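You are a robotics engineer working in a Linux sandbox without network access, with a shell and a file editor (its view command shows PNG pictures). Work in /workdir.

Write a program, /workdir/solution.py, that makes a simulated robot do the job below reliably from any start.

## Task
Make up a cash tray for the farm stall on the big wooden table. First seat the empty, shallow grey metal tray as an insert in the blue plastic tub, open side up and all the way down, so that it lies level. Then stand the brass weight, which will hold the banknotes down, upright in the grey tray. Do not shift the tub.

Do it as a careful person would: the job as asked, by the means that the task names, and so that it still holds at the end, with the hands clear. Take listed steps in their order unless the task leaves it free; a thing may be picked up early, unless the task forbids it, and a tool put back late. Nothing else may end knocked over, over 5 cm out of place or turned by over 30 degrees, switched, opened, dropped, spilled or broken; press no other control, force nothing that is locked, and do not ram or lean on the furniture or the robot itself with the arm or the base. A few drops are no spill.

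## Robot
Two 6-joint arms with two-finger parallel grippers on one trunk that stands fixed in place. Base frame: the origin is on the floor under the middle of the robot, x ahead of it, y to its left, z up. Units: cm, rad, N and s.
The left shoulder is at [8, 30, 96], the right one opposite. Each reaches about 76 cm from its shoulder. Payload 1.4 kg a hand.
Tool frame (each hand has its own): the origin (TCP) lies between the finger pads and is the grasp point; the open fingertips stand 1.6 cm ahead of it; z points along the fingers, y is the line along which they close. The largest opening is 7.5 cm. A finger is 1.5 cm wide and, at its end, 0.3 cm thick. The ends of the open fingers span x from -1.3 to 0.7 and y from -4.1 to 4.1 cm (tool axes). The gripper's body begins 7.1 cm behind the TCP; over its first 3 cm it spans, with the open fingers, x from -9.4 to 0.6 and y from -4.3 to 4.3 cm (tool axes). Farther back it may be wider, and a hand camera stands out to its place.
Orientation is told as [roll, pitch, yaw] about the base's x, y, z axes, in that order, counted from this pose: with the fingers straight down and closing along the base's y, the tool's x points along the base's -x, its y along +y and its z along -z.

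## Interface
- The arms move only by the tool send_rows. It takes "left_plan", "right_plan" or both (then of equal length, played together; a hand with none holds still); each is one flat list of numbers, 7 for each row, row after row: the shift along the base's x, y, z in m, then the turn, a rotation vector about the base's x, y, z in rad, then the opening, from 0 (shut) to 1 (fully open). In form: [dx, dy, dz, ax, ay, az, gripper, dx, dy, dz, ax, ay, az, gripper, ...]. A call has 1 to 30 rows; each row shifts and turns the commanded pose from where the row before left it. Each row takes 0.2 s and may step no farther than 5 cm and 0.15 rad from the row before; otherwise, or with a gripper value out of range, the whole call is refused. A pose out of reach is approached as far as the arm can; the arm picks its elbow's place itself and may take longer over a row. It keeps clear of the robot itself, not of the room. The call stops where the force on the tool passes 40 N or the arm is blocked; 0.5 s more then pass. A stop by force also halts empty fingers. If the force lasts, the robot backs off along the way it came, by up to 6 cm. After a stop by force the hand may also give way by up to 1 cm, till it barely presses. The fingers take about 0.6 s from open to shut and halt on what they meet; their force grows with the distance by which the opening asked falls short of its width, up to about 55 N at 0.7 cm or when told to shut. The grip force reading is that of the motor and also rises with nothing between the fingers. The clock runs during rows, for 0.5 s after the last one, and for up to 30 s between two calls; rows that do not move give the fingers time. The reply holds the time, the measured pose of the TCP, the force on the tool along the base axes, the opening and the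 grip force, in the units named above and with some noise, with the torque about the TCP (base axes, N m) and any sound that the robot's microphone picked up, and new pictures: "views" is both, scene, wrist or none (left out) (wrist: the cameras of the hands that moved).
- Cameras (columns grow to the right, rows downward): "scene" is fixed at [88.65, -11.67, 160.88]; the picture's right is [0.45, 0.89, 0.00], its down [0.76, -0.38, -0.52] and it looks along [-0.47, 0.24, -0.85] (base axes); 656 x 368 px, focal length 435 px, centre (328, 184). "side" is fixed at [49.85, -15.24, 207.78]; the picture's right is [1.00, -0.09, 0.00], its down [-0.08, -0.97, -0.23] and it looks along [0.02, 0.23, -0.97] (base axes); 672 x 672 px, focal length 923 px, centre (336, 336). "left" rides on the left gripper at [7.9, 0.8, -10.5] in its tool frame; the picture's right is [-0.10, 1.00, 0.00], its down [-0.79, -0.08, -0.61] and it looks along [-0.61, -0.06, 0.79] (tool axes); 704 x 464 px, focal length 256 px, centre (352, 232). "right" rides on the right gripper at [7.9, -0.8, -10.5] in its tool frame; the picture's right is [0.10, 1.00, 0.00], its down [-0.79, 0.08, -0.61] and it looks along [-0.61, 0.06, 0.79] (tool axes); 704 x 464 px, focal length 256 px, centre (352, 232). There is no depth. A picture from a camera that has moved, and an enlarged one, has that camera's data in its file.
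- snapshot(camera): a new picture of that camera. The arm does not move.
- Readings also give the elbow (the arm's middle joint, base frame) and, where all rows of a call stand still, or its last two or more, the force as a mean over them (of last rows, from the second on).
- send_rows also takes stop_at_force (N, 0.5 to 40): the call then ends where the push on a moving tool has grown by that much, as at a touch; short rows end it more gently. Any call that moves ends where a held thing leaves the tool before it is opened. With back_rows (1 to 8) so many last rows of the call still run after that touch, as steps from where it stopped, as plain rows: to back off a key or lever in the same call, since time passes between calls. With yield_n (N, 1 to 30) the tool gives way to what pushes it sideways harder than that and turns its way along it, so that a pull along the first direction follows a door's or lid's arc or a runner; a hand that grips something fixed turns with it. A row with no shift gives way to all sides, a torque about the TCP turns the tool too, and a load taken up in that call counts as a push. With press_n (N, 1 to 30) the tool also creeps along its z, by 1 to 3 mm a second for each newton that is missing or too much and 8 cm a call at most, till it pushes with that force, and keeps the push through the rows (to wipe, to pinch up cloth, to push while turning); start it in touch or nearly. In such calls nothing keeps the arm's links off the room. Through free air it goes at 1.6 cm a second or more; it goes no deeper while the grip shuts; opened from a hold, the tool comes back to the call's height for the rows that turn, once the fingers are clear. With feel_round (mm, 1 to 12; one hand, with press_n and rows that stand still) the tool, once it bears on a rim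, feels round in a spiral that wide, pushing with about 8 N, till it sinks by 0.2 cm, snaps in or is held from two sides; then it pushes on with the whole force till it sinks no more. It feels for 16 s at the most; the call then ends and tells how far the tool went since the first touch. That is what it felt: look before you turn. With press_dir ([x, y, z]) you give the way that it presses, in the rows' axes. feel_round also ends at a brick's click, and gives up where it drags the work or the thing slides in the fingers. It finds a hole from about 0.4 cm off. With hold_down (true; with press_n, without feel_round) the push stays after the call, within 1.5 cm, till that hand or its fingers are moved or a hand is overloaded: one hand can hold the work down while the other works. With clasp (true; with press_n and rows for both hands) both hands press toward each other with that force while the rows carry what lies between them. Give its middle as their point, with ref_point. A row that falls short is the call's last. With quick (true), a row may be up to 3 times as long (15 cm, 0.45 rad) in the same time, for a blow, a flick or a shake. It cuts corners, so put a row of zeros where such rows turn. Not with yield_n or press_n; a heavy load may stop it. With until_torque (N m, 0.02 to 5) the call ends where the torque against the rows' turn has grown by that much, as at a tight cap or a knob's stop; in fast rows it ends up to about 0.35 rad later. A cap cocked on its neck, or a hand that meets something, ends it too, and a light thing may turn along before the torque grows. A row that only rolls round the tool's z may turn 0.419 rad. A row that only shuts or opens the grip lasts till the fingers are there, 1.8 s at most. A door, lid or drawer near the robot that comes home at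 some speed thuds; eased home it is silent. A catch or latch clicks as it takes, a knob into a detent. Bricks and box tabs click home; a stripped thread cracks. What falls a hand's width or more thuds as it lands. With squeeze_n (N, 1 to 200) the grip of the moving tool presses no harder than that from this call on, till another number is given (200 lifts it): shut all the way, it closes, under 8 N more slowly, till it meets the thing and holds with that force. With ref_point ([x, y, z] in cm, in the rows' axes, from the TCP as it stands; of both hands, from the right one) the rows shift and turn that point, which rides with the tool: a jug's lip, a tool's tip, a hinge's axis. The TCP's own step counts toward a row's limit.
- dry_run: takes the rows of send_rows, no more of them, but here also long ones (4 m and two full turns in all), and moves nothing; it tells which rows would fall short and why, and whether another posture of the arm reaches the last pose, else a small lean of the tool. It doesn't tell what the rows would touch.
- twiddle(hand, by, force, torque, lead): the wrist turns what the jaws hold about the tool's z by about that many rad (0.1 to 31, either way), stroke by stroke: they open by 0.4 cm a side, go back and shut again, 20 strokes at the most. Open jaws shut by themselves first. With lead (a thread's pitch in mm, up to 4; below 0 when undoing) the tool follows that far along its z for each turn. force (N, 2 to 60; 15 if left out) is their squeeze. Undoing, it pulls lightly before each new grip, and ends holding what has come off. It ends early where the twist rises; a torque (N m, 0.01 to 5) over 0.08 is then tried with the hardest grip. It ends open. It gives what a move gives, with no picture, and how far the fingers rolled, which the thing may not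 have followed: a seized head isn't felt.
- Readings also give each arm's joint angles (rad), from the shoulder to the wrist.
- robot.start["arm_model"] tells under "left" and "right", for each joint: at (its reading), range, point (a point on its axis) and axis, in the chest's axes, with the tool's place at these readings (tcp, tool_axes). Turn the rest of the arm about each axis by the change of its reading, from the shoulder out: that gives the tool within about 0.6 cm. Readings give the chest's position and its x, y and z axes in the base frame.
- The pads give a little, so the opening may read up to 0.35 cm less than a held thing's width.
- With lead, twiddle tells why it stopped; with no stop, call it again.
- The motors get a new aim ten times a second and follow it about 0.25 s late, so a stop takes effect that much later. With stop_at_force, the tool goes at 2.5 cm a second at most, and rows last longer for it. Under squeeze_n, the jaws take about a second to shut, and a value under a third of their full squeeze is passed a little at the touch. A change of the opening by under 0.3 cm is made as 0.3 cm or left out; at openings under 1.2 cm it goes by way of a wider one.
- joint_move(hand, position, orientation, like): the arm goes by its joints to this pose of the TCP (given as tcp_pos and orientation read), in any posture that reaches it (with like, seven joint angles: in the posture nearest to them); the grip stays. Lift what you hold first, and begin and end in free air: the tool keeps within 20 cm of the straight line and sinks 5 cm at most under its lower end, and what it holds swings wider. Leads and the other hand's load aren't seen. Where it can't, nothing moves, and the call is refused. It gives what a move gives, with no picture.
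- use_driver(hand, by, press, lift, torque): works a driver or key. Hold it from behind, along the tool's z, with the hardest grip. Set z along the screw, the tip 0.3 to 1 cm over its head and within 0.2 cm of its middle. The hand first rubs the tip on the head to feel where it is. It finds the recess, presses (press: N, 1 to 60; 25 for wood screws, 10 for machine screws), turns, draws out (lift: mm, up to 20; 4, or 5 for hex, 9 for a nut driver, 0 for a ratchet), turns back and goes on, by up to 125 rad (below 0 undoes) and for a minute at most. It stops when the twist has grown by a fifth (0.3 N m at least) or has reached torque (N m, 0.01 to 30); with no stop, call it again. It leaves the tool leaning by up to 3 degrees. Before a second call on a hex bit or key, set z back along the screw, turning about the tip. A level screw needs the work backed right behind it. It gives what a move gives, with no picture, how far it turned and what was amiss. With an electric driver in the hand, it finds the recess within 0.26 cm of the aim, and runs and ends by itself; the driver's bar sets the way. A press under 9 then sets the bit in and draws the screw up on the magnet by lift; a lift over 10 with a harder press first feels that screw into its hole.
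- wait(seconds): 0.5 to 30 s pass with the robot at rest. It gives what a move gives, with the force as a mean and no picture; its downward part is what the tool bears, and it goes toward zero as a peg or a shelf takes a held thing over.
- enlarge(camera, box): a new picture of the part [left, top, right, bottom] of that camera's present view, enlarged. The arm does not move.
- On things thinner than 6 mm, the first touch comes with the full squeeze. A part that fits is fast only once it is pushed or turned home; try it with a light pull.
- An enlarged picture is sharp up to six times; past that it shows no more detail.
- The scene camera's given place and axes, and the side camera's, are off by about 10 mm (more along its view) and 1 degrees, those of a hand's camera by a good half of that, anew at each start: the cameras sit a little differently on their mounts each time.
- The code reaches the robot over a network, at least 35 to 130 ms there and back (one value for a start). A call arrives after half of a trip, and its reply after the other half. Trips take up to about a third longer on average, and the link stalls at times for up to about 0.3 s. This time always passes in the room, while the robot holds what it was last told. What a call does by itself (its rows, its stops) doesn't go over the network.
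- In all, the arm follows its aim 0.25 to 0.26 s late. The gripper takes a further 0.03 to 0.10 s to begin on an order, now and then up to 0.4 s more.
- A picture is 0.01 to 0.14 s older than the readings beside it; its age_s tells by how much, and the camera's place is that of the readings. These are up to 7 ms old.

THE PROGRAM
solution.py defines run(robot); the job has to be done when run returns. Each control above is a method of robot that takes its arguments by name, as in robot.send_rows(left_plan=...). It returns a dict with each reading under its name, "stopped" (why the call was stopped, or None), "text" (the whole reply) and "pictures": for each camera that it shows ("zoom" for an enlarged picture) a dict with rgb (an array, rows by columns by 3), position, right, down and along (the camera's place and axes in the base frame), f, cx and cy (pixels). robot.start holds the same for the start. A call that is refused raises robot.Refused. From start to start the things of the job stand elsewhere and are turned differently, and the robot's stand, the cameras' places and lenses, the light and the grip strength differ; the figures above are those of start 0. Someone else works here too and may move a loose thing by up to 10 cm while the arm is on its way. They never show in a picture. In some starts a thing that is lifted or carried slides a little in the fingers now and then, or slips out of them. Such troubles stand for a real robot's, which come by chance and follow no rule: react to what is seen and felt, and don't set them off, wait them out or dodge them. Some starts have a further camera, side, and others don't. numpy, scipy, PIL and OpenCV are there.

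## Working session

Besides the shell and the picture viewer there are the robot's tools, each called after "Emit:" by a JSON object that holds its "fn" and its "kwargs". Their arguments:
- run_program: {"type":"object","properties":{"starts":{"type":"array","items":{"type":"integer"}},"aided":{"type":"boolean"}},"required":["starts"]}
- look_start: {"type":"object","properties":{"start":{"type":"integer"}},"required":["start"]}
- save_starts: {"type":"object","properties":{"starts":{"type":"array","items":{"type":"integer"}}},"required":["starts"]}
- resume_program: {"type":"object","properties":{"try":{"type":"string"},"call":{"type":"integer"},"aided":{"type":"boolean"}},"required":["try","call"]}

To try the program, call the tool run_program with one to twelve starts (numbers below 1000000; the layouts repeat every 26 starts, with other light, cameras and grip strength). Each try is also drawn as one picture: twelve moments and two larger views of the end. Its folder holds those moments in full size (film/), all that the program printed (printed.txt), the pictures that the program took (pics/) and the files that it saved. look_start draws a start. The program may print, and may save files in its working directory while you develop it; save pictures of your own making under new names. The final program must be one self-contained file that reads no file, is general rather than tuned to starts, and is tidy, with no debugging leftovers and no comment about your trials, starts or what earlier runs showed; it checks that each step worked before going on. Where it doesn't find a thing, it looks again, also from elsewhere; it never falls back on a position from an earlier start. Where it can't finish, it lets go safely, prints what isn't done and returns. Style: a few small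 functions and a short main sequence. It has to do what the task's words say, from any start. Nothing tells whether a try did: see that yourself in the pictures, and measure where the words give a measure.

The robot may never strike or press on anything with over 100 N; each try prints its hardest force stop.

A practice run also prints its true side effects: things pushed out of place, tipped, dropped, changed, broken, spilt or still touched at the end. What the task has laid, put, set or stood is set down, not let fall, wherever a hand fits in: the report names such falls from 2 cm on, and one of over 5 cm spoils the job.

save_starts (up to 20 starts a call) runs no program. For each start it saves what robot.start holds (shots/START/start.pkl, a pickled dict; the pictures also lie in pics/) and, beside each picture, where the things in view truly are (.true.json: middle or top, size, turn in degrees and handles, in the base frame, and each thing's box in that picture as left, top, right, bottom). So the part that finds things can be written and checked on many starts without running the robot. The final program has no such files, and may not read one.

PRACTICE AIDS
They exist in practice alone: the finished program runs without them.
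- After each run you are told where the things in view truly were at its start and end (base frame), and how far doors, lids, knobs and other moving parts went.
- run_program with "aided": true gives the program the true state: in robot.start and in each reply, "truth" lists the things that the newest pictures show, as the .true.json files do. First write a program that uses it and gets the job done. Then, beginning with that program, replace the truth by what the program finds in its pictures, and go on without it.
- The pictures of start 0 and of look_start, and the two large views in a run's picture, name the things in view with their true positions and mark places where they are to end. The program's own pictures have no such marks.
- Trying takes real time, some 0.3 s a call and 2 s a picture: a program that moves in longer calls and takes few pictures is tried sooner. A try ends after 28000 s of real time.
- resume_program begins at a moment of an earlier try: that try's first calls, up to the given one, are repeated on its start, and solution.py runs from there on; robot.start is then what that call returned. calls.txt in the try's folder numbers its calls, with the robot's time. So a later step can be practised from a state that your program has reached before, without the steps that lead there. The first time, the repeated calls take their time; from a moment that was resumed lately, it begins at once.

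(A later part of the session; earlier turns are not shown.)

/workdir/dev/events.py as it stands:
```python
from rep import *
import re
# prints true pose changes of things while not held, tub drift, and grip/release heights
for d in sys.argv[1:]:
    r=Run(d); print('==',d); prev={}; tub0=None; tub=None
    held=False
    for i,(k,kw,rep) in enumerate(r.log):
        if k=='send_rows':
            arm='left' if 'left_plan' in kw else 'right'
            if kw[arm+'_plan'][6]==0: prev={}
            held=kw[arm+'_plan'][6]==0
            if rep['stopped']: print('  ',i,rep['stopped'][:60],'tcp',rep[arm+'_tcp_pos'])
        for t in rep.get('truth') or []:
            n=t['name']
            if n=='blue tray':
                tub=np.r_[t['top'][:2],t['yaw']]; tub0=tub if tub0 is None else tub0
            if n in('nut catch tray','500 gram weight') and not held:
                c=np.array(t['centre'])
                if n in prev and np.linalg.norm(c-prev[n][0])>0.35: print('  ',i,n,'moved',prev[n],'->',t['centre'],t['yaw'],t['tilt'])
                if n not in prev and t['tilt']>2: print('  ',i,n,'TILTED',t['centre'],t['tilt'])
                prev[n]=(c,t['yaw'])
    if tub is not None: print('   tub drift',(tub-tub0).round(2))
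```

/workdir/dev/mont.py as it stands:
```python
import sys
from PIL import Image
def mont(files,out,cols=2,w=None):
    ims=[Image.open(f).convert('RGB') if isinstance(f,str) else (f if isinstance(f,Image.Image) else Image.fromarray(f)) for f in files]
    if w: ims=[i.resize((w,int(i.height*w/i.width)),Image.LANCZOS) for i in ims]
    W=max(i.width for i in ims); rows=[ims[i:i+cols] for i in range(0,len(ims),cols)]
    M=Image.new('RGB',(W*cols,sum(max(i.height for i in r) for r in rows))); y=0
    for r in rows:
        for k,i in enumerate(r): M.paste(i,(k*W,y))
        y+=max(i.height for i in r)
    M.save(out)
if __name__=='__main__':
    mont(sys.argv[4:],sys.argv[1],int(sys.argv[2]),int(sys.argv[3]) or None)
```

```bash
cd /workdir; cat runs/011_start30/out.txt | cut -c1-220 | head -230; ls runs/011_start30; python dev/events.py runs/011_start30
```

```text
   move left z=100.0 calls 1 err [-0.14 -0.04 0.04][0.2 0.4 0.4] lead [0.14 0.04 -0.04][-0.2 -0.4 -0.4] m 9.0
   move right z=100.0 calls 1 err [0.03 0.00 0.13][-0.1 0.7 -0.2] lead [-0.03 0.00 -0.13][0.1 -0.7 0.2] m 9.0
FIND call 4 tub [64.68 13.46 80.00] yaw 108.1 tilt 0.0 | err [-0.22 0.96 0.00] yaw 0.1 T tilt None
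FIND call 4 tray [64.32 44.42 80.00] yaw 146.6 tilt 0.0 | err [0.32 -0.28 0.00] yaw -0.4 T tilt 0
FIND call 4 weight [58.60 -23.19 80.00] yaw 0.0 tilt 0.0 | err [0.00 -0.49 -0.05] yaw 63.0 T tilt 0
CAL tub:0.80/0.79/0.65/0.00/0.76/0.00 tray:0.00/0.00/0.70/0.70/0.00/0.00 weight:0.00/0.00/0.00/0.00/0.65/0.73
      tub [64.53 12.65 80.00] yaw 108.2 tilt 0.0 | err [-0.37 0.15 -0.00] yaw 0.2 T tilt None
      tray [63.60 44.47 80.00] yaw 146.6 tilt 0.0 | err [-0.40 -0.23 0.00] yaw -0.4 T tilt 0
      weight [58.42 -22.48 80.00] yaw -0.0 tilt 0.0 | err [-0.18 0.22 -0.05] yaw 63.0 T tilt 0
   move left z=96.0 calls 2 err [0.02 -0.02 -0.02][-0.0 -0.2 -0.1] lead [0.13 0.07 -0.10][0.2 0.7 0.3] m 6.7
 SURVEY left 24.0 mount [0.07 0.12 -0.23][-0.0 0.0 -0.0] hand [-0.65 -0.11 0.32][-0.2 -0.2 -2.4] tub:0.60 tray:0.67 weight:0.54
   move left z=100.0 calls 2 err [-0.14 0.10 -0.01][-0.3 0.3 0.0] lead [-0.13 -0.25 -0.14][0.1 -0.3 -0.2] m 9.3
   move right z=96.0 calls 2 err [0.12 -0.18 -0.04][-0.3 0.2 -0.0] lead [-0.05 0.13 -0.27][-0.1 0.2 -0.1] m 6.8
 SURVEY right -24.0 mount [-0.97 0.04 0.10][0.1 -0.0 -0.1] hand [-0.59 0.38 0.88][1.7 -4.0 -1.4] tub:0.76 tray:0.54 weight:0.69
   move right z=100.0 calls 2 err [0.00 0.07 -0.01][-0.2 0.1 -0.1] lead [-0.23 0.19 0.00][0.5 -0.2 0.2] m 8.4
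PLAN tray call 22 left tcp [7.3 0.0 2.1] r=54.7 yaw,lean,tilt=[37 40 -0] m=7.0 -> rest [-0.7 0.0 0.4] tip 0 cpu 0.0
   move left z=91.0 calls 1 err [-0.37 -0.05 0.17][-0.1 -0.8 -0.4] lead [0.16 -0.13 -0.31][0.1 0.5 0.2] m 5.1
   move left z=88.1 calls 2 err [-0.10 -0.06 -0.40][-0.2 0.6 0.4] lead [0.09 -0.15 -0.37][0.2 0.2 -0.0] m 5.5
 LOOK 0 call 28 t=37.3 cpu 1.2 left tray:0.68/0.36/0.70 hand+[-0.04 -0.18 -0.42][-0.6 0.8 -0.5] w=3.2
      tray [63.62 44.47 80.00] yaw 146.5 tilt 0.0 | err [-0.38 -0.23 0.00] yaw -0.5 T tilt 0
   move left z=84.4 calls 2 err [0.05 -0.07 -0.04][0.3 -0.1 0.3] lead [-0.14 -0.03 -0.42][-0.3 0.9 -0.2] m 6.6
 LOOK 1 call 33 t=41.1 cpu 1.0 left tray:0.01/0.00/0.21 hand+[0.03 0.08 0.04][-0.2 -0.1 -0.2] w=3.2
      tray [63.62 44.47 80.00] yaw 146.5 tilt 0.0 | err [-8.38 1.07 0.00] yaw -0.5 T tilt 0
PRINT the tray is not where it was; looking again
   move left z=91.0 calls 1 err [-0.21 -0.18 -1.65][-0.4 1.9 0.0] lead [0.04 0.07 1.19][0.4 -0.9 -0.1] m 4.7
   move left z=100.0 calls 2 err [-0.35 -0.19 0.00][-0.2 0.4 -0.0] lead [0.06 0.08 -0.12][-0.2 -0.2 -0.2] m 9.2
FIND call 38 tub [64.40 12.57 80.00] yaw 108.4 tilt 0.0 | err [-0.50 0.07 0.00] yaw 0.4 T tilt None
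FIND call 38 tray [71.73 43.16 80.00] yaw 147.1 tilt 0.0 | err [-0.27 -0.24 0.00] yaw 0.1 T tilt 0
FIND call 38 weight [58.58 -22.61 80.00] yaw -0.0 tilt 0.0 | err [-0.02 0.09 -0.05] yaw 63.0 T tilt 0
PLAN tray call 38 left tcp [7.3 0.0 2.1] r=62.0 yaw,lean,tilt=[41 45 -5] m=2.2 -> rest [-0.7 0.0 0.4] tip 0 cpu 1.0
   move left z=91.0 calls 1 err [0.28 -0.19 0.67][-0.0 -1.2 -0.6] lead [-0.43 0.17 -0.80][-0.2 1.1 0.4] m 0.4
   move left z=88.1 calls 2 err [-0.20 -0.01 -0.97][-0.2 0.8 0.2] lead [0.29 0.21 1.42][0.6 -1.5 0.3] m 1.0
 LOOK 2 call 44 t=56.2 cpu 0.9 left tray:0.83/0.26/0.73 hand+[-0.02 0.06 -0.14][0.1 0.4 0.2] w=3.2
      tray [71.54 43.21 80.00] yaw 146.9 tilt 0.0 | err [-0.46 -0.19 0.00] yaw -0.1 T tilt 0
   move left z=84.4 calls 3 err [0.10 0.01 0.27][0.4 -0.3 -0.2] lead [0.02 0.05 0.46][-0.3 -0.3 -0.1] m 2.2
 LOOK 3 call 50 t=60.8 cpu 1.1 left tray:0.81/0.45/0.68 hand+[0.06 -0.02 0.06][-0.1 -0.1 -0.1] w=3.2
      tray [71.56 43.21 80.00] yaw 146.9 tilt 0.0 | err [-0.44 -0.19 0.00] yaw -0.1 T tilt 0
   move left z=82.1 calls 3 err [-0.09 -0.13 -0.31][-0.2 0.4 0.2] lead [-0.06 0.22 -0.61][-0.3 0.4 0.0] m 2.4
 LOOK 4 call 56 t=65.4 cpu 1.1 left tray:0.79/0.59/0.66 hand+[0.06 0.14 0.15][-0.2 -0.3 0.1] w=3.2
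      tray [71.58 43.20 80.00] yaw 146.9 tilt 0.0 | err [-0.42 -0.20 0.00] yaw -0.1 T tilt 0
   move left z=82.1 calls 0 err [-0.06 0.01 -0.17][-0.4 0.1 0.3] lead [-0.11 0.08 -0.65][-0.2 0.5 0.1] m 2.4
   grip 0 -> 0.24 drift [0.16 0.04 0.13][0.3 -0.4 0.0] at z=82.02
   move left z=83.0 calls 5 err [0.07 0.03 -0.13][-0.0 -0.0 -0.1] lead [1.09 0.29 2.23][0.3 -3.8 0.5] m 2.1
   STOPPED stopped in row 3 (left hand): the held thing left the tool; the commanded pose is now the measured one
PRINT the tray slipped out of the fingers; looking again
   grip 1.0 -> 1.0 drift [0.03 -0.03 -0.08][0.0 0.1 -0.0] at z=85.79
   move left z=87.4 calls 2 err [-0.08 -0.06 -0.46][-0.1 0.4 -0.1] lead [0.11 0.09 1.09][0.2 -0.9 0.2] m 1.4
   move left z=93.4 calls 1 err [-0.49 -0.25 0.22][0.0 -0.4 0.1] lead [-0.12 0.13 0.87][0.2 -0.4 0.1] m 0.2
   move left z=100.0 calls 2 err [-0.23 -0.16 0.06][-0.3 0.2 0.1] lead [-0.17 -0.12 -0.00][0.0 -0.1 -0.2] m 9.0
FIND call 71 tub [64.40 12.53 80.00] yaw 108.4 tilt 0.0 | err [-0.50 0.03 0.00] yaw 0.4 T tilt None
FIND call 71 tray [71.65 43.45 80.00] yaw 147.2 tilt 0.0 | err [-0.35 -0.25 0.00] yaw 0.2 T tilt 0
FIND call 71 weight [58.58 -22.60 80.00] yaw -0.0 tilt 0.0 | err [-0.02 0.10 -0.05] yaw 63.0 T tilt 0
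PLAN tray call 71 left tcp [7.3 0.0 2.1] r=62.0 yaw,lean,tilt=[41 45 -5] m=2.3 -> rest [-0.7 -0.0 0.4] tip 0 cpu 1.2
   move left z=91.0 calls 1 err [-0.11 -0.01 0.58][-0.4 -0.7 -0.5] lead [-0.09 -0.01 -0.58][0.4 0.6 0.3] m 0.6
   move left z=88.1 calls 2 err [-0.07 0.11 -0.48][0.2 0.3 0.2] lead [0.33 -0.20 0.53][0.1 -0.7 -0.2] m 1.1
 LOOK 5 call 77 t=92.7 cpu 1.1 left tray:0.82/0.35/0.74 hand+[-0.07 0.31 -0.02][0.1 0.3 0.2] w=3.2
      tray [71.50 43.50 80.00] yaw 147.0 tilt 0.0 | err [-0.50 -0.20 0.00] yaw 0.0 T tilt 0
   move left z=84.4 calls 3 err [0.12 -0.07 0.35][0.1 -0.2 0.0] lead [0.31 -0.16 0.73][-0.1 -0.7 -0.2] m 2.0
 LOOK 6 call 83 t=97.3 cpu 1.3 left tray:0.79/0.50/0.72 hand+[0.01 0.12 0.12][-0.1 -0.1 -0.1] w=3.2
      tray [71.52 43.50 80.00] yaw 147.0 tilt 0.0 | err [-0.48 -0.20 0.00] yaw -0.0 T tilt 0
   move left z=82.1 calls 3 err [-0.03 -0.11 -0.21][-0.1 0.3 -0.2] lead [-0.05 -0.00 -0.67][-0.1 0.3 -0.0] m 2.5
 LOOK 7 call 89 t=102.1 cpu 1.1 left tray:0.78/0.59/0.62 hand+[0.05 0.11 0.16][-0.1 -0.4 0.0] w=3.2
      tray [71.53 43.50 80.00] yaw 146.9 tilt 0.0 | err [-0.47 -0.20 0.00] yaw -0.1 T tilt 0
   move left z=82.1 calls 0 err [0.01 -0.01 -0.05][-0.2 -0.1 -0.1] lead [-0.06 -0.16 -0.76][-0.1 0.4 0.0] m 2.5
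   grip 0 -> 0.24 drift [0.03 -0.04 0.01][0.2 -0.2 0.2] at z=82.01
   move left z=83.0 calls 6 err [0.07 -0.07 0.10][0.0 0.1 -0.1] lead [1.08 0.26 2.39][0.5 -3.8 0.3] m 2.2
   move left z=85.5 calls 3 err [0.06 0.07 0.34][0.1 -0.3 -0.0] lead [0.92 0.18 2.37][0.4 -3.9 0.6] m 1.9
 LOOK 8 call 102 t=112.8 cpu 1.1 left tray:0.83/0.63/0.61 hand+[-0.07 0.01 -0.03][0.1 0.2 -0.4] w=0.24
      tray [71.63 43.49 84.42] yaw 146.5 tilt 4.5 | err [-0.44 -0.17 0.12] yaw 0.5 T tilt 5
      grasp [-0.05 0.06 -0.08][0.1 -4.3 0.0]
   move left z=90.0 calls 3 err [-1.03 -0.26 -0.88][-0.3 1.1 -0.1] lead [0.90 0.16 1.65][1.0 -3.2 0.3] m 0.4
 LOOK 9 call 108 t=117.9 cpu 1.0 left tray:0.80/0.30/0.63 hand+[0.05 0.26 0.29][-0.1 -0.7 0.0] w=0.24
      tray [70.57 43.60 87.37] yaw 146.7 tilt 0.6 | err [-0.43 -0.19 0.07] yaw -0.3 T tilt 1
      grasp [-0.09 0.20 0.00][0.2 -4.7 0.2]
PLAN tray call 108 left tcp [7.3 0.2 2.1] r=60.9 yaw,lean,tilt=[40 44 -1] m=0.3 -> rest [-0.7 -0.0 0.4] tip 0 cpu 0.0 r=57.3 yaw,lean,tilt=[30 45 -0] m=7.3
   move left z=90.1 calls 3 err [-0.03 -0.03 -0.20][0.0 0.2 -0.4] lead [0.79 -0.26 2.38][-1.4 -3.5 0.3] m 5.3
 LOOK 10 call 114 t=124.9 cpu 2.4 left tub:0.75/0.80/0.70 tray:0.73/0.47/0.58 hand+[-0.07 0.70 -0.01][-0.4 0.7 1.1] w=0.24
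      tub [64.53 12.63 80.00] yaw 108.0 tilt 0.0 | err [-0.37 0.13 -0.00] yaw 0.0 T tilt None
      tray [64.98 12.63 88.00] yaw 108.6 tilt 2.7 | err [0.03 0.43 0.20] yaw 0.6 T tilt 1
      grasp [-0.04 0.56 -0.10][3.9 -5.3 0.6]
   move left z=88.0 calls 3 err [0.09 -0.10 0.01][-0.1 -0.0 0.1] lead [0.63 -0.27 0.60][-0.7 -1.8 0.1] m 4.7
 LOOK 11 call 120 t=130.7 cpu 2.0 left tub:0.74/0.75/0.72 tray:0.74/0.51/0.61 hand+[-0.12 0.12 0.37][-0.4 -0.7 -0.5] w=0.24
      tub [64.52 12.61 80.00] yaw 108.3 tilt 0.0 | err [-0.38 0.11 -0.00] yaw 0.3 T tilt None
      tray [64.91 12.10 86.25] yaw 108.3 tilt 1.5 | err [-0.07 0.32 0.25] yaw 0.3 T tilt 3
      grasp [-0.11 0.79 0.11][2.0 -5.4 0.0]
   move left z=85.6 calls 1 err [0.01 -0.04 0.14][-0.3 -0.1 -0.0] lead [0.55 -0.30 0.42][-0.4 -1.7 0.2] m 5.9
 LOOK 12 call 124 t=134.5 cpu 2.2 left tub:0.74/0.69/0.80 tray:0.63/0.48/0.60 hand+[0.07 0.27 -0.34][1.1 0.0 -0.2] w=0.24
      tub [64.49 12.65 80.00] yaw 108.6 tilt 0.0 | err [-0.41 0.15 -0.00] yaw 0.6 T tilt None
      tray [65.07 12.29 83.58] yaw 108.5 tilt 0.9 | err [0.37 0.60 0.58] yaw 0.5 T tilt 2
      grasp [-0.16 1.05 -0.17][1.5 -7.0 -0.3]
   move left z=83.5 calls 2 err [0.07 -0.04 0.06][0.0 -0.4 0.1] lead [0.48 -0.29 0.09][-0.6 -1.3 0.1] m 6.4
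 LOOK 13 call 129 t=139.0 cpu 2.3 left tub:0.76/0.76/0.74 tray:0.47/0.51/0.84 hand+[0.25 0.04 -0.01][0.3 -0.6 -0.1] w=0.24
      tub [64.25 12.55 80.00] yaw 107.8 tilt 0.0 | err [-0.35 0.15 0.00] yaw 0.8 T tilt None
      tray [66.44 10.58 83.53] yaw 107.4 tilt 0.4 | err [1.95 -0.83 2.33] yaw -0.6 T tilt 3
      grasp [1.58 2.13 -2.10][0.6 -6.5 1.0]
   move left z=81.6 calls 3 err [0.59 -0.15 0.74][-0.7 -1.7 0.0] lead [-2.40 1.01 -1.94][2.3 6.1 0.2] m 9.3
 LOOK 14 call 135 t=145.2 cpu 2.2 left tub:0.79/0.85/0.75 tray:0.41/0.57/0.00 hand+[-0.08 -0.23 0.25][-0.0 0.2 -0.3] w=0.24
      tub [62.86 13.06 80.00] yaw 108.3 tilt 0.0 | err [-0.34 0.16 0.00] yaw 0.3 T tilt None
      tray [65.14 11.11 83.44] yaw 108.2 tilt 1.4 | err [2.02 -1.09 3.04] yaw 0.2 T tilt 0
      grasp [2.04 2.12 -2.83][0.6 -5.9 0.3]
   move left z=80.8 calls 3 err [0.18 0.00 1.57][-0.1 -0.6 0.1] lead [-3.37 1.22 -2.77][2.2 8.8 -0.5] m 11.3
 LOOK 15 call 141 t=150.7 cpu 2.3 left tub:0.79/0.83/0.76 tray:0.40/0.55/0.00 hand+[0.07 0.08 0.07][-0.0 0.0 -0.1] w=0.24
      tub [62.86 13.06 80.00] yaw 108.3 tilt 0.0 | err [1.46 -0.94 0.00] yaw 0.3 T tilt None
      tray [63.40 12.21 83.48] yaw 108.3 tilt 1.1 | err [2.08 -1.40 3.08] yaw 0.3 T tilt 0
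      grasp [2.04 2.12 -2.83][0.6 -5.9 0.3]
PRINT the tub is not where it was; looking again
   move left z=87.2 calls 3 err [0.18 0.07 0.04][0.1 -0.0 -0.4] lead [1.20 -0.48 2.40][-1.3 -4.4 0.5] m 9.4
   move left z=87.2 calls 3 err [-0.05 0.09 0.01][0.2 0.1 0.1] lead [0.51 0.20 0.16][-0.2 -1.6 0.3] m 2.2
FIND call 149 tub [60.32 15.53 80.00] yaw 109.6 tilt 0.0 | err [-0.18 0.13 0.00] yaw 0.6 T tilt None
FIND call 149 weight [58.57 -22.61 80.00] yaw -0.0 tilt 0.0 | err [-0.03 0.09 -0.05] yaw 63.0 T tilt 0
PRINT no grasp brings the tray to its place; looking again
   move left z=87.3 calls 0 err [0.00 0.00 -0.02][-0.0 0.0 0.0] lead [0.51 0.20 0.16][-0.2 -1.6 0.3] m 2.2
   move left z=87.2 calls 0 err [-0.05 0.09 0.01][0.2 0.1 0.1] lead [0.51 0.20 0.16][-0.2 -1.6 0.3] m 2.2
   move left z=79.4 calls 3 err [0.91 0.30 2.60][0.9 -2.5 0.4] lead [-2.33 -0.81 -3.80][-3.0 6.4 -0.5] m 3.5
   grip 3.2 -> 3.24 drift [0.01 -0.01 0.00][0.0 0.0 0.0] at z=82.17
   move left z=83.7 calls 2 err [-0.28 -0.09 -0.48][-0.3 1.0 -0.0] lead [0.37 0.13 1.19][-0.0 -1.5 0.1] m 3.0
   move left z=89.7 calls 1 err [0.42 -0.07 0.56][-0.2 -0.9 0.0] lead [-0.05 0.20 0.63][0.1 -0.5 0.1] m 1.5
   move left z=91.0 calls 1 err [-0.05 0.01 0.00][0.0 0.0 0.0] lead [-0.00 0.19 0.63][0.1 -0.5 0.1] m 1.3
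   move left z=100.0 calls 2 err [-0.17 -0.15 -0.01][-0.2 0.2 -0.2] lead [-0.11 0.11 -0.01][-0.2 -0.2 -0.2] m 8.8
FIND call 162 tub [60.32 15.51 80.00] yaw 109.6 tilt 0.0 | err [-0.18 0.11 0.00] yaw 0.6 T tilt None
FIND call 162 tray [69.99 42.64 80.00] yaw 147.1 tilt 0.0 | err [-0.31 -0.26 0.00] yaw 0.1 T tilt 0
FIND call 162 weight [58.58 -22.61 80.00] yaw -0.0 tilt 0.0 | err [-0.02 0.09 -0.05] yaw 63.0 T tilt 0
PLAN tray call 162 left tcp [7.3 0.0 2.1] r=60.2 yaw,lean,tilt=[41 45 -5] m=3.7 -> rest [-0.7 0.0 0.4] tip 0 cpu 0.0
   move left z=91.0 calls 1 err [-0.12 0.13 0.58][-0.6 -0.5 -0.4] lead [0.07 0.01 -0.60][0.3 0.5 0.2] m 1.7
   move left z=88.1 calls 2 err [0.02 -0.06 -0.22][-0.1 0.2 0.3] lead [-0.08 0.02 -0.69][0.1 0.3 -0.0] m 2.6
 LOOK 16 call 168 t=190.8 cpu 1.1 left tray:0.85/0.22/0.76 hand+[0.08 -0.36 -0.19][-1.1 0.6 -0.4] w=3.24
      tray [69.81 42.67 80.00] yaw 147.1 tilt 0.0 | err [-0.49 -0.23 0.00] yaw 0.1 T tilt 0
   move left z=84.4 calls 3 err [-0.04 0.06 -0.26][0.2 0.4 0.1] lead [-0.06 0.39 0.52][0.3 -0.6 -0.0] m 3.9
 LOOK 17 call 174 t=195.4 cpu 1.0 left tray:0.82/0.46/0.64 hand+[-0.16 0.01 -0.06][-0.1 -0.2 -0.4] w=3.24
      tray [69.84 42.66 80.00] yaw 147.2 tilt 0.0 | err [-0.46 -0.24 0.00] yaw 0.2 T tilt 0
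   move left z=82.1 calls 3 err [-0.07 0.02 -0.25][0.2 0.1 0.1] lead [0.07 0.23 -0.46][-0.3 0.2 -0.0] m 3.8
 LOOK 18 call 180 t=199.6 cpu 1.0 left tray:0.82/0.55/0.63 hand+[0.22 -0.05 0.18][0.1 -0.2 0.1] w=3.24
      tray [69.83 42.66 80.00] yaw 147.0 tilt 0.0 | err [-0.47 -0.24 0.00] yaw 0.0 T tilt 0
   move left z=82.1 calls 0 err [0.14 -0.04 -0.07][0.2 -0.0 0.4] lead [0.06 0.13 -0.54][-0.3 0.2 0.1] m 3.8
   grip 0 -> 0.24 drift [0.02 -0.01 0.01][0.2 0.0 0.1] at z=82.00
   move left z=83.0 calls 6 err [-0.01 0.03 -0.19][-0.1 0.1 -0.1] lead [1.15 0.45 2.88][1.0 -4.3 0.7] m 3.7
   move left z=85.5 calls 3 err [0.00 -0.02 0.25][0.1 -0.0 -0.1] lead [0.96 0.39 2.18][0.8 -3.8 0.7] m 3.2
 LOOK 19 call 193 t=210.2 cpu 1.0 left tray:0.82/0.65/0.62 hand+[-0.08 0.13 0.01][0.1 0.2 -0.0] w=0.24
      tray [70.02 42.77 84.23] yaw 147.5 tilt 3.9 | err [-0.44 -0.19 0.03] yaw 0.5 T tilt 4
      grasp [-0.06 0.05 -0.02][-0.3 -4.5 -0.1]
   move left z=90.0 calls 2 err [-0.06 0.06 -0.01][-0.0 0.5 -0.2] lead [0.60 0.11 0.56][0.2 -2.0 0.2] m 1.2
 LOOK 20 call 198 t=214.3 cpu 1.1 left tray:0.73/0.33/0.57 hand+[0.01 0.23 0.04][-0.4 0.1 0.3] w=0.24
      tray [69.81 42.90 88.02] yaw 146.6 tilt 0.7 | err [-0.40 -0.18 0.02] yaw -0.4 T tilt 0
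      grasp [-0.04 0.09 0.05][-0.1 -5.2 0.4]
PLAN tray call 198 left tcp [7.3 0.1 2.1] r=60.1 yaw,lean,tilt=[41 45 -0] m=1.2 -> rest [-0.7 0.0 0.4] tip 0 cpu 0.0 r=52.7 yaw,lean,tilt=[29 45 0] m=12.1
   move left z=90.1 calls 3 err [0.06 -0.14 -0.10][-0.0 0.0 -0.1] lead [0.92 -0.15 2.41][-1.0 -3.8 0.2] m 9.9
 LOOK 21 call 204 t=221.0 cpu 2.0 left tub:0.77/0.72/0.69 tray:0.71/0.59/0.51 hand+[0.15 0.88 0.01][0.5 1.9 0.8] w=0.24
      tub [60.11 15.45 80.00] yaw 109.6 tilt 0.0 | err [-0.39 0.05 0.00] yaw 0.6 T tilt None
      tray [60.84 15.62 87.54] yaw 109.6 tilt 4.4 | err [-0.13 0.19 0.14] yaw 0.6 T tilt 4
      grasp [-0.04 -0.01 0.42][5.9 -6.3 0.8]
   move left z=88.5 calls 3 err [0.03 -0.07 0.03][-0.2 -0.1 0.1] lead [0.72 -0.17 0.69][-0.9 -1.8 0.2] m 8.8
 LOOK 22 call 210 t=226.5 cpu 1.9 left tub:0.79/0.60/0.61 tray:0.64/0.52/0.60 hand+[-0.12 0.02 0.14][0.1 -1.1 0.2] w=0.24
      tub [60.11 15.42 80.00] yaw 109.6 tilt 0.0 | err [-0.39 0.02 0.00] yaw 0.6 T tilt None
      tray [60.40 14.70 86.03] yaw 109.6 tilt 0.1 | err [-0.20 0.10 -0.17] yaw 0.6 T tilt 1
      grasp [0.04 0.10 0.54][4.8 -5.8 1.1]
   move left z=86.0 calls 3 err [0.08 -0.09 -0.13][-0.1 0.1 -0.0] lead [0.68 -0.06 0.66][-0.7 -2.1 0.3] m 9.7
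 LOOK 23 call 216 t=231.8 cpu 2.1 left tub:0.76/0.65/0.74 tray:0.62/0.44/0.65 hand+[-0.10 0.01 0.21][-0.6 -0.5 -0.3] w=0.24
      tub [60.11 15.48 80.00] yaw 109.8 tilt 0.0 | err [-0.39 0.08 0.00] yaw 0.8 T tilt None
      tray [60.61 14.74 83.54] yaw 108.6 tilt 2.4 | err [-0.00 0.18 0.04] yaw -0.4 T tilt 1
      grasp [-0.04 0.51 0.79][4.9 -7.3 1.8]
   move left z=84.4 calls 2 err [-0.07 0.04 -0.15][0.0 -0.1 -0.0] lead [0.67 -0.24 0.38][-0.8 -1.8 0.4] m 9.8
 LOOK 24 call 221 t=236.1 cpu 2.0 left tub:0.78/0.70/0.79 tray:0.72/0.49/0.62 hand+[0.03 0.13 0.08][-0.3 -0.7 -0.2] w=0.24
      tub [60.09 15.47 80.00] yaw 109.8 tilt 0.0 | err [-0.41 0.07 0.00] yaw 0.8 T tilt None
      tray [60.44 15.12 81.64] yaw 109.1 tilt 2.6 | err [0.09 0.32 0.14] yaw -0.9 T tilt 3
      grasp [-0.09 0.88 0.53][1.8 -5.9 2.4]
   move left z=84.2 calls 3 err [-0.27 0.05 -0.36][0.1 0.6 0.1] lead [1.00 -0.19 2.04][-0.6 -3.3 0.3] m 10.9
 LOOK 25 call 227 t=241.4 cpu 2.0 left tub:0.75/0.80/0.77 tray:0.76/0.55/0.00 hand+[0.01 0.03 -0.05][0.3 0.1 -0.3] w=0.24
      tub [59.73 15.43 80.00] yaw 111.2 tilt 0.0 | err [-0.37 0.13 0.00] yaw 0.2 T tilt None
      tray [60.02 14.93 81.31] yaw 110.6 tilt 0.8 | err [0.03 0.34 0.31] yaw -0.4 T tilt 2
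      grasp [-0.13 0.78 0.40][1.6 -6.6 1.4]
   move left z=83.0 calls 3 err [0.18 -0.08 0.32][-0.4 -0.7 0.1] lead [0.26 -0.13 0.50][-0.5 -1.1 0.1] m 11.5
   grip 0.9 -> 0.88 drift [-0.04 -0.01 -0.02][0.0 0.0 0.0] at z=83.16
   move left z=84.7 calls 2 err [0.23 -0.02 0.04][-0.1 -0.1 -0.1] lead [0.17 -0.12 1.07][-0.2 -1.1 -0.0] m 11.0
   move left z=90.7 calls 1 err [-0.04 0.02 -0.11][-0.0 0.1 -0.1] lead [0.21 -0.14 1.18][-0.2 -1.1 0.1] m 9.2
 LOOK 26 call 238 t=252.9 cpu 2.2 left tub:0.80/0.70/0.83 tray:0.60/0.17/0.75 hand+[0.11 -0.16 0.19][0.2 0.2 -0.5] w=0.88
      tub [59.69 15.39 80.00] yaw 111.3 tilt 0.0 | err [-0.41 0.09 0.00] yaw 0.3 T tilt None
      tray [59.93 14.41 80.59] yaw 112.2 tilt 0.5 | err [-0.36 0.01 0.19] yaw 0.2 T tilt 0
PLAN weight call 238 right tcp [0.0 0.0 2.4] r=53.1 yaw,lean,tilt=[4 35 0] m=7.7 -> rest [-13.9 12.1 -0.4] tip 0 cpu 1.0
   move left z=91.0 calls 1 err [-0.05 -0.07 -0.10][0.0 -0.1 0.1] lead [0.20 -0.08 1.22][-0.2 -1.1 0.1] m 9.1
   move left z=100.0 calls 2 err [-0.22 -0.06 0.08][-0.1 -0.1 0.1] lead [0.06 0.23 -0.04][-0.2 -0.1 -0.3] m 9.2
   move right z=91.0 calls 1 err [-0.40 -0.29 0.22][0.1 0.6 0.2] lead [0.11 0.23 -0.22][0.4 -0.3 0.0] m 5.5
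   move right z=89.9 calls 2 err [0.04 0.03 -0.11][-0.1 -0.2 0.1] lead [-0.42 0.32 -0.66][0.1 0.8 -0.1] m 6.0
 LOOK 27 call 247 t=267.6 cpu 0.7 right weight:0.60/0.71/0.76 hand+[-0.17 -0.28 0.12][-0.5 0.3 0.0] w=7.52
      weight [58.43 -22.51 80.00] yaw -0.1 tilt 0.0 | err [-0.17 0.19 -0.05] yaw 62.9 T tilt 0
   move right z=86.9 calls 2 err [-0.03 -0.01 -0.12][-0.1 0.3 -0.3] lead [-0.24 0.37 -0.71][0.4 0.6 0.5] m 7.0
 LOOK 28 call 252 t=271.0 cpu 0.7 right weight:0.60/0.65/0.80 hand+[-0.06 -0.06 0.00][-0.0 -0.2 0.0] w=7.52
      weight [58.38 -22.55 80.00] yaw -0.0 tilt 0.0 | err [-0.22 0.15 -0.05] yaw 63.0 T tilt 0
   move right z=82.4 calls 3 err [-0.21 0.15 -0.52][0.3 0.3 0.2] lead [-0.18 0.07 -0.07][0.5 0.1 0.3] m 8.3
 LOOK 29 call 258 t=275.4 cpu 0.6 right weight:0.54/0.00/0.72 hand+[-0.26 -0.05 0.09][-0.0 -0.1 -0.1] w=7.52
      weight [58.32 -22.64 80.00] yaw -0.0 tilt 0.0 | err [-0.28 0.06 -0.05] yaw 63.0 T tilt 0
   move right z=82.4 calls 3 err [0.13 -0.03 0.13][-0.0 -0.4 0.1] lead [-0.33 -0.11 -0.42][-0.0 0.6 0.1] m 8.0
   grip 0 -> 4.24 drift [0.00 -0.01 -0.01][-0.1 -0.0 -0.1] at z=82.52
   move right z=83.5 calls 6 err [-0.21 -0.05 -0.27][-0.2 0.7 -0.3] lead [2.37 0.41 4.08][1.5 -7.4 0.4] m 7.5
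   move right z=86.0 calls 2 err [0.00 -0.05 0.10][-0.1 0.3 0.1] lead [1.99 0.48 4.06][1.5 -6.9 0.4] m 6.7
 LOOK 30 call 273 t=288.4 cpu 0.6 right weight:0.63/0.41/0.67 hand+[-0.19 0.05 0.01][-0.1 -0.1 -0.1] w=4.24
      weight [58.24 -22.68 83.61] yaw 0.1 tilt 0.4 | err [-0.24 0.22 0.06] yaw 63.1 T tilt 2
      grasp [0.01 -0.00 0.12][-0.2 -0.6 0.0]
   move right z=90.5 calls 3 err [-0.19 -0.02 -0.00][0.1 0.2 -0.1] lead [1.55 0.40 3.61][1.3 -6.1 0.2] m 5.7
 LOOK 31 call 279 t=292.6 cpu 0.7 right weight:0.65/0.48/0.70 hand+[-0.07 0.02 -0.01][-0.0 -0.1 0.1] w=4.24
      weight [58.11 -22.62 87.97] yaw -0.2 tilt 0.3 | err [-0.17 0.17 0.02] yaw 62.8 T tilt 2
      grasp [-0.06 -0.02 0.15][-0.2 -0.7 0.1]
PLAN weight call 279 right tcp [-0.1 -0.0 2.5] r=52.6 yaw,lean,tilt=[4 35 -0] m=5.9 -> rest [-13.9 12.1 -0.4] tip 0 cpu 0.5 r=55.0 yaw,lean,tilt=[7 36 -0] m=6.0
   move right z=90.5 calls 2 err [0.08 -0.12 -0.01][-0.2 -0.0 -0.2] lead [1.33 1.38 2.60][2.9 -4.5 1.2] m 3.5
 LOOK 32 call 284 t=297.9 cpu 2.0 right tub:0.89/0.70/0.79 tray:0.70/0.65/0.64 weight:0.67/0.00/0.71 hand+[0.01 0.02 0.06][-1.2 0.1 -0.5] w=4.24
      tray [59.81 14.39 80.40] yaw 112.3 tilt 0.0 | err [-0.49 -0.01 0.00] yaw 0.3 T tilt 0
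      weight [54.10 -3.14 88.03] yaw 23.3 tilt 1.4 | err [-0.20 0.23 0.18] yaw 63.3 T tilt 2
      grasp [-0.07 -0.03 0.16][-0.1 -0.7 0.1]
   move right z=88.2 calls 3 err [-0.04 0.07 -0.38][0.2 0.0 0.3] lead [1.57 1.00 2.94][3.2 -4.8 0.3] m 5.0
 LOOK 33 call 290 t=303.1 cpu 2.1 right tub:0.89/0.70/0.83 tray:0.74/0.61/0.53 weight:0.67/0.00/0.71 hand+[-0.15 0.07 0.04][-0.2 -0.3 0.5] w=4.24
      tray [59.81 14.36 80.40] yaw 112.2 tilt 0.0 | err [-0.49 -0.04 0.00] yaw 0.2 T tilt 0
      weight [53.75 -2.85 85.22] yaw 24.9 tilt 0.1 | err [-0.15 0.15 0.17] yaw 62.9 T tilt 3
      grasp [-0.11 -0.07 0.20][-0.2 -0.8 0.0]
   move right z=85.6 calls 3 err [-0.06 -0.07 -0.22][0.1 0.1 -0.2] lead [1.72 1.05 2.40][2.8 -4.4 0.5] m 5.6
 LOOK 34 call 296 t=308.7 cpu 2.0 right tub:0.87/0.68/0.72 tray:0.75/0.56/0.00 weight:0.68/0.00/0.75 hand+[-0.07 -0.10 -0.09][0.2 -0.1 -0.1] w=4.24
      tray [59.81 14.35 80.40] yaw 112.1 tilt 0.0 | err [-0.49 -0.05 0.00] yaw 0.1 T tilt 0
      weight [53.77 -3.26 82.71] yaw 23.8 tilt 0.2 | err [-0.23 0.13 0.16] yaw 62.8 T tilt 3
      grasp [-0.09 -0.04 0.18][-0.2 -0.9 -0.0]
   move right z=83.8 calls 2 err [-0.05 -0.03 -0.12][-0.0 0.1 0.0] lead [1.63 1.21 2.16][2.6 -4.5 0.5] m 6.0
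 LOOK 35 call 301 t=312.9 cpu 2.0 right tub:0.85/0.66/0.70 tray:0.72/0.50/0.00 weight:0.70/0.00/0.73 hand+[0.02 -0.16 -0.14][0.2 0.3 -0.3] w=4.24
      tray [59.83 14.33 80.40] yaw 112.0 tilt 0.0 | err [-0.47 -0.07 0.00] yaw -0.0 T tilt 0
      weight [53.79 -3.27 80.96] yaw 23.7 tilt 0.5 | err [-0.28 0.12 0.11] yaw 63.7 T tilt 3
      grasp [-0.06 -0.02 0.17][-0.2 -1.0 -0.1]
   move right z=82.7 calls 3 err [0.16 -0.04 0.05][-0.2 -0.2 -0.1] lead [1.13 1.41 2.01][3.0 -3.8 0.9] m 6.3
   grip 7.5 -> 7.52 drift [-0.01 0.00 -0.01][-0.0 -0.0 0.1] at z=82.64
   move right z=84.1 calls 2 err [0.24 0.14 0.05][-0.0 -0.1 -0.1] lead [0.02 0.30 1.16][0.7 -0.7 0.3] m 6.0
   move right z=90.1 calls 1 err [0.06 0.05 -0.04][0.1 -0.2 0.1] lead [-0.04 0.25 1.20][0.6 -0.4 0.3] m 4.4
 LOOK 36 call 312 t=325.0 cpu 2.4 right tub:0.86/0.65/0.82 tray:0.70/0.56/0.48 weight:0.69/0.57/0.78 hand+[0.21 0.26 -0.01][0.2 -0.5 0.2] w=7.52
      tray [59.82 14.35 80.40] yaw 112.0 tilt 0.0 | err [-0.48 -0.05 0.00] yaw 0.0 T tilt 0
      weight [54.16 -3.18 80.10] yaw 23.1 tilt 0.8 | err [-0.23 0.17 0.05] yaw 63.1 T tilt 0
PLAN weight call 312 left tcp [0.0 0.0 2.4] r=58.5 yaw,lean,tilt=[10 40 0] m=5.8 -> rest [-0.0 0.0 0.3] tip 0 cpu 0.1
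calls.txt
film
film.png
log.pkl
look00.jpg
look01.jpg
look02.jpg
look03.jpg
look04.jpg
look05.jpg
look06.jpg
look07.jpg
look08.jpg
look09.jpg
look10.jpg
look11.jpg
look12.jpg
look13.jpg
look14.jpg
look15.jpg
look16.jpg
look17.jpg
look18.jpg
look19.jpg
look20.jpg
look21.jpg
look22.jpg
look23.jpg
look24.jpg
look25.jpg
look26.jpg
look27.jpg
look28.jpg
look29.jpg
look30.jpg
look31.jpg
look32.jpg
look33.jpg
look34.jpg
look35.jpg
look36.jpg
look37.jpg
look38.jpg
look39.jpg
look40.jpg
look41.jpg
look42.jpg
look43.jpg
look44.jpg
look45.jpg
look46.jpg
look47.jpg
look48.jpg
look49.jpg
out.txt
pics
printed.txt
solution.py
survey_left_14.jpg
survey_right_20.jpg
== runs/011_start30
   28 nut catch tray moved (array([64. , 44.7, 81. ]), -123.0) -> [72.0, 43.4, 81.0] -123.0 0
   62 stopped in row 3 (left hand): the held thing left the tool;  tcp [66.86, 48.03, 86.14]
   342 stopped in row 1 (left hand): the held thing left the tool;  tcp [56.45, -5.4, 89.19]
   tub drift [-4.8  2.8  3. ]
```

```bash
cd /workdir; python dev/mont.py m.png 1 1500 runs/011_start30/look09.jpg runs/011_start30/look10.jpg runs/011_start30/look11.jpg runs/011_start30/look12.jpg runs/011_start30/look13.jpg; cat dev/rep.py dev/tlook.py
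```

```text
from data import *
def unpack(r):
    r=dict(r)
    if r.get('pictures'): r['pictures']={k:dict(p,rgb=cv2.imdecode(p['rgb'],1)) for k,p in r['pictures'].items()}
    return r
class Run:
        st,s.log,s.looks=pickle.load(open(path+'/log.pkl','rb')); s.start=unpack(st); s.i=0
    def __getattr__(s,k):
        if k not in('snapshot','enlarge'): raise AttributeError(k)
        def f(**kw):
            while s.log[s.i][0]!=k or s.log[s.i][1]['camera']!=kw['camera']: s.i+=1
            s.i+=1; return unpack(s.log[s.i-1][2])
        return f
    def world(s,n,cams=('scene','side')):
        s.i,st,arm,name,a,k=s.looks[n]; w=World(s)
        const=lambda nm,g,held:HELD[nm] if held else RESTING if g[2]<0.1 else LOOSE
        for nm,d in st['things'].items():
            t=w.things[nm]=Belief(d['pose'],const(nm,d['sigma'],nm in[x['held'] for x in st['arms']]),nm); t.grasp=d['grasp']
        w.cameras={nm:Belief(p,FIRM) for nm,p in st['cams'].items() if nm in cams}
        for A,d in zip(w.arms,st['arms']):
            A.__dict__.update({k:v for k,v in d.items() if k!='sigma'}); A.seen_at=d.get('seen_at',raised(A.read,30)); A.held=w.things.get(d['held'])
        return w,w.arms[arm=='right'],name
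    def hand(s,n):
        i,st,arm,*_=s.looks[n]
        while s.log[i][1].get('camera')!=arm: i+=1
        r=unpack(s.log[i][2]); return r['pictures'][arm],r.get('truth')
from rep import *
import core
_r=core.refine; last={}
def rf(v,t,n):
    s=_r(v,t,n); last.update(v=v,t=t,s=s); return s
core.refine=rf
def one(r,n,cams=('scene','side'),pert=None):
    w,arm,name=r.world(n,cams); p=arm.pose
    if pert is not None: arm.learn(nudged(p,pert)); arm.seen_at=raised(arm.read,30)
    t0=time.time()
    try: w.look(arm,name); msg=''
    except Trouble as e: msg=str(e)
    return w,arm,p,msg,time.time()-t0
if __name__=='__main__':
    r=Run(sys.argv[1])
    for n in map(int,sys.argv[2:]):
        w,arm,p,msg,dt=one(r,n); g=gap(arm.pose,p)
        print(n,g[:3].round(2),(g[3:]/DEG).round(1),{t.name:[round(float(sureness(last['s'],t,[v])[0]),2) for v in last['v']] for t in last['t']},msg,round(dt,1))
```

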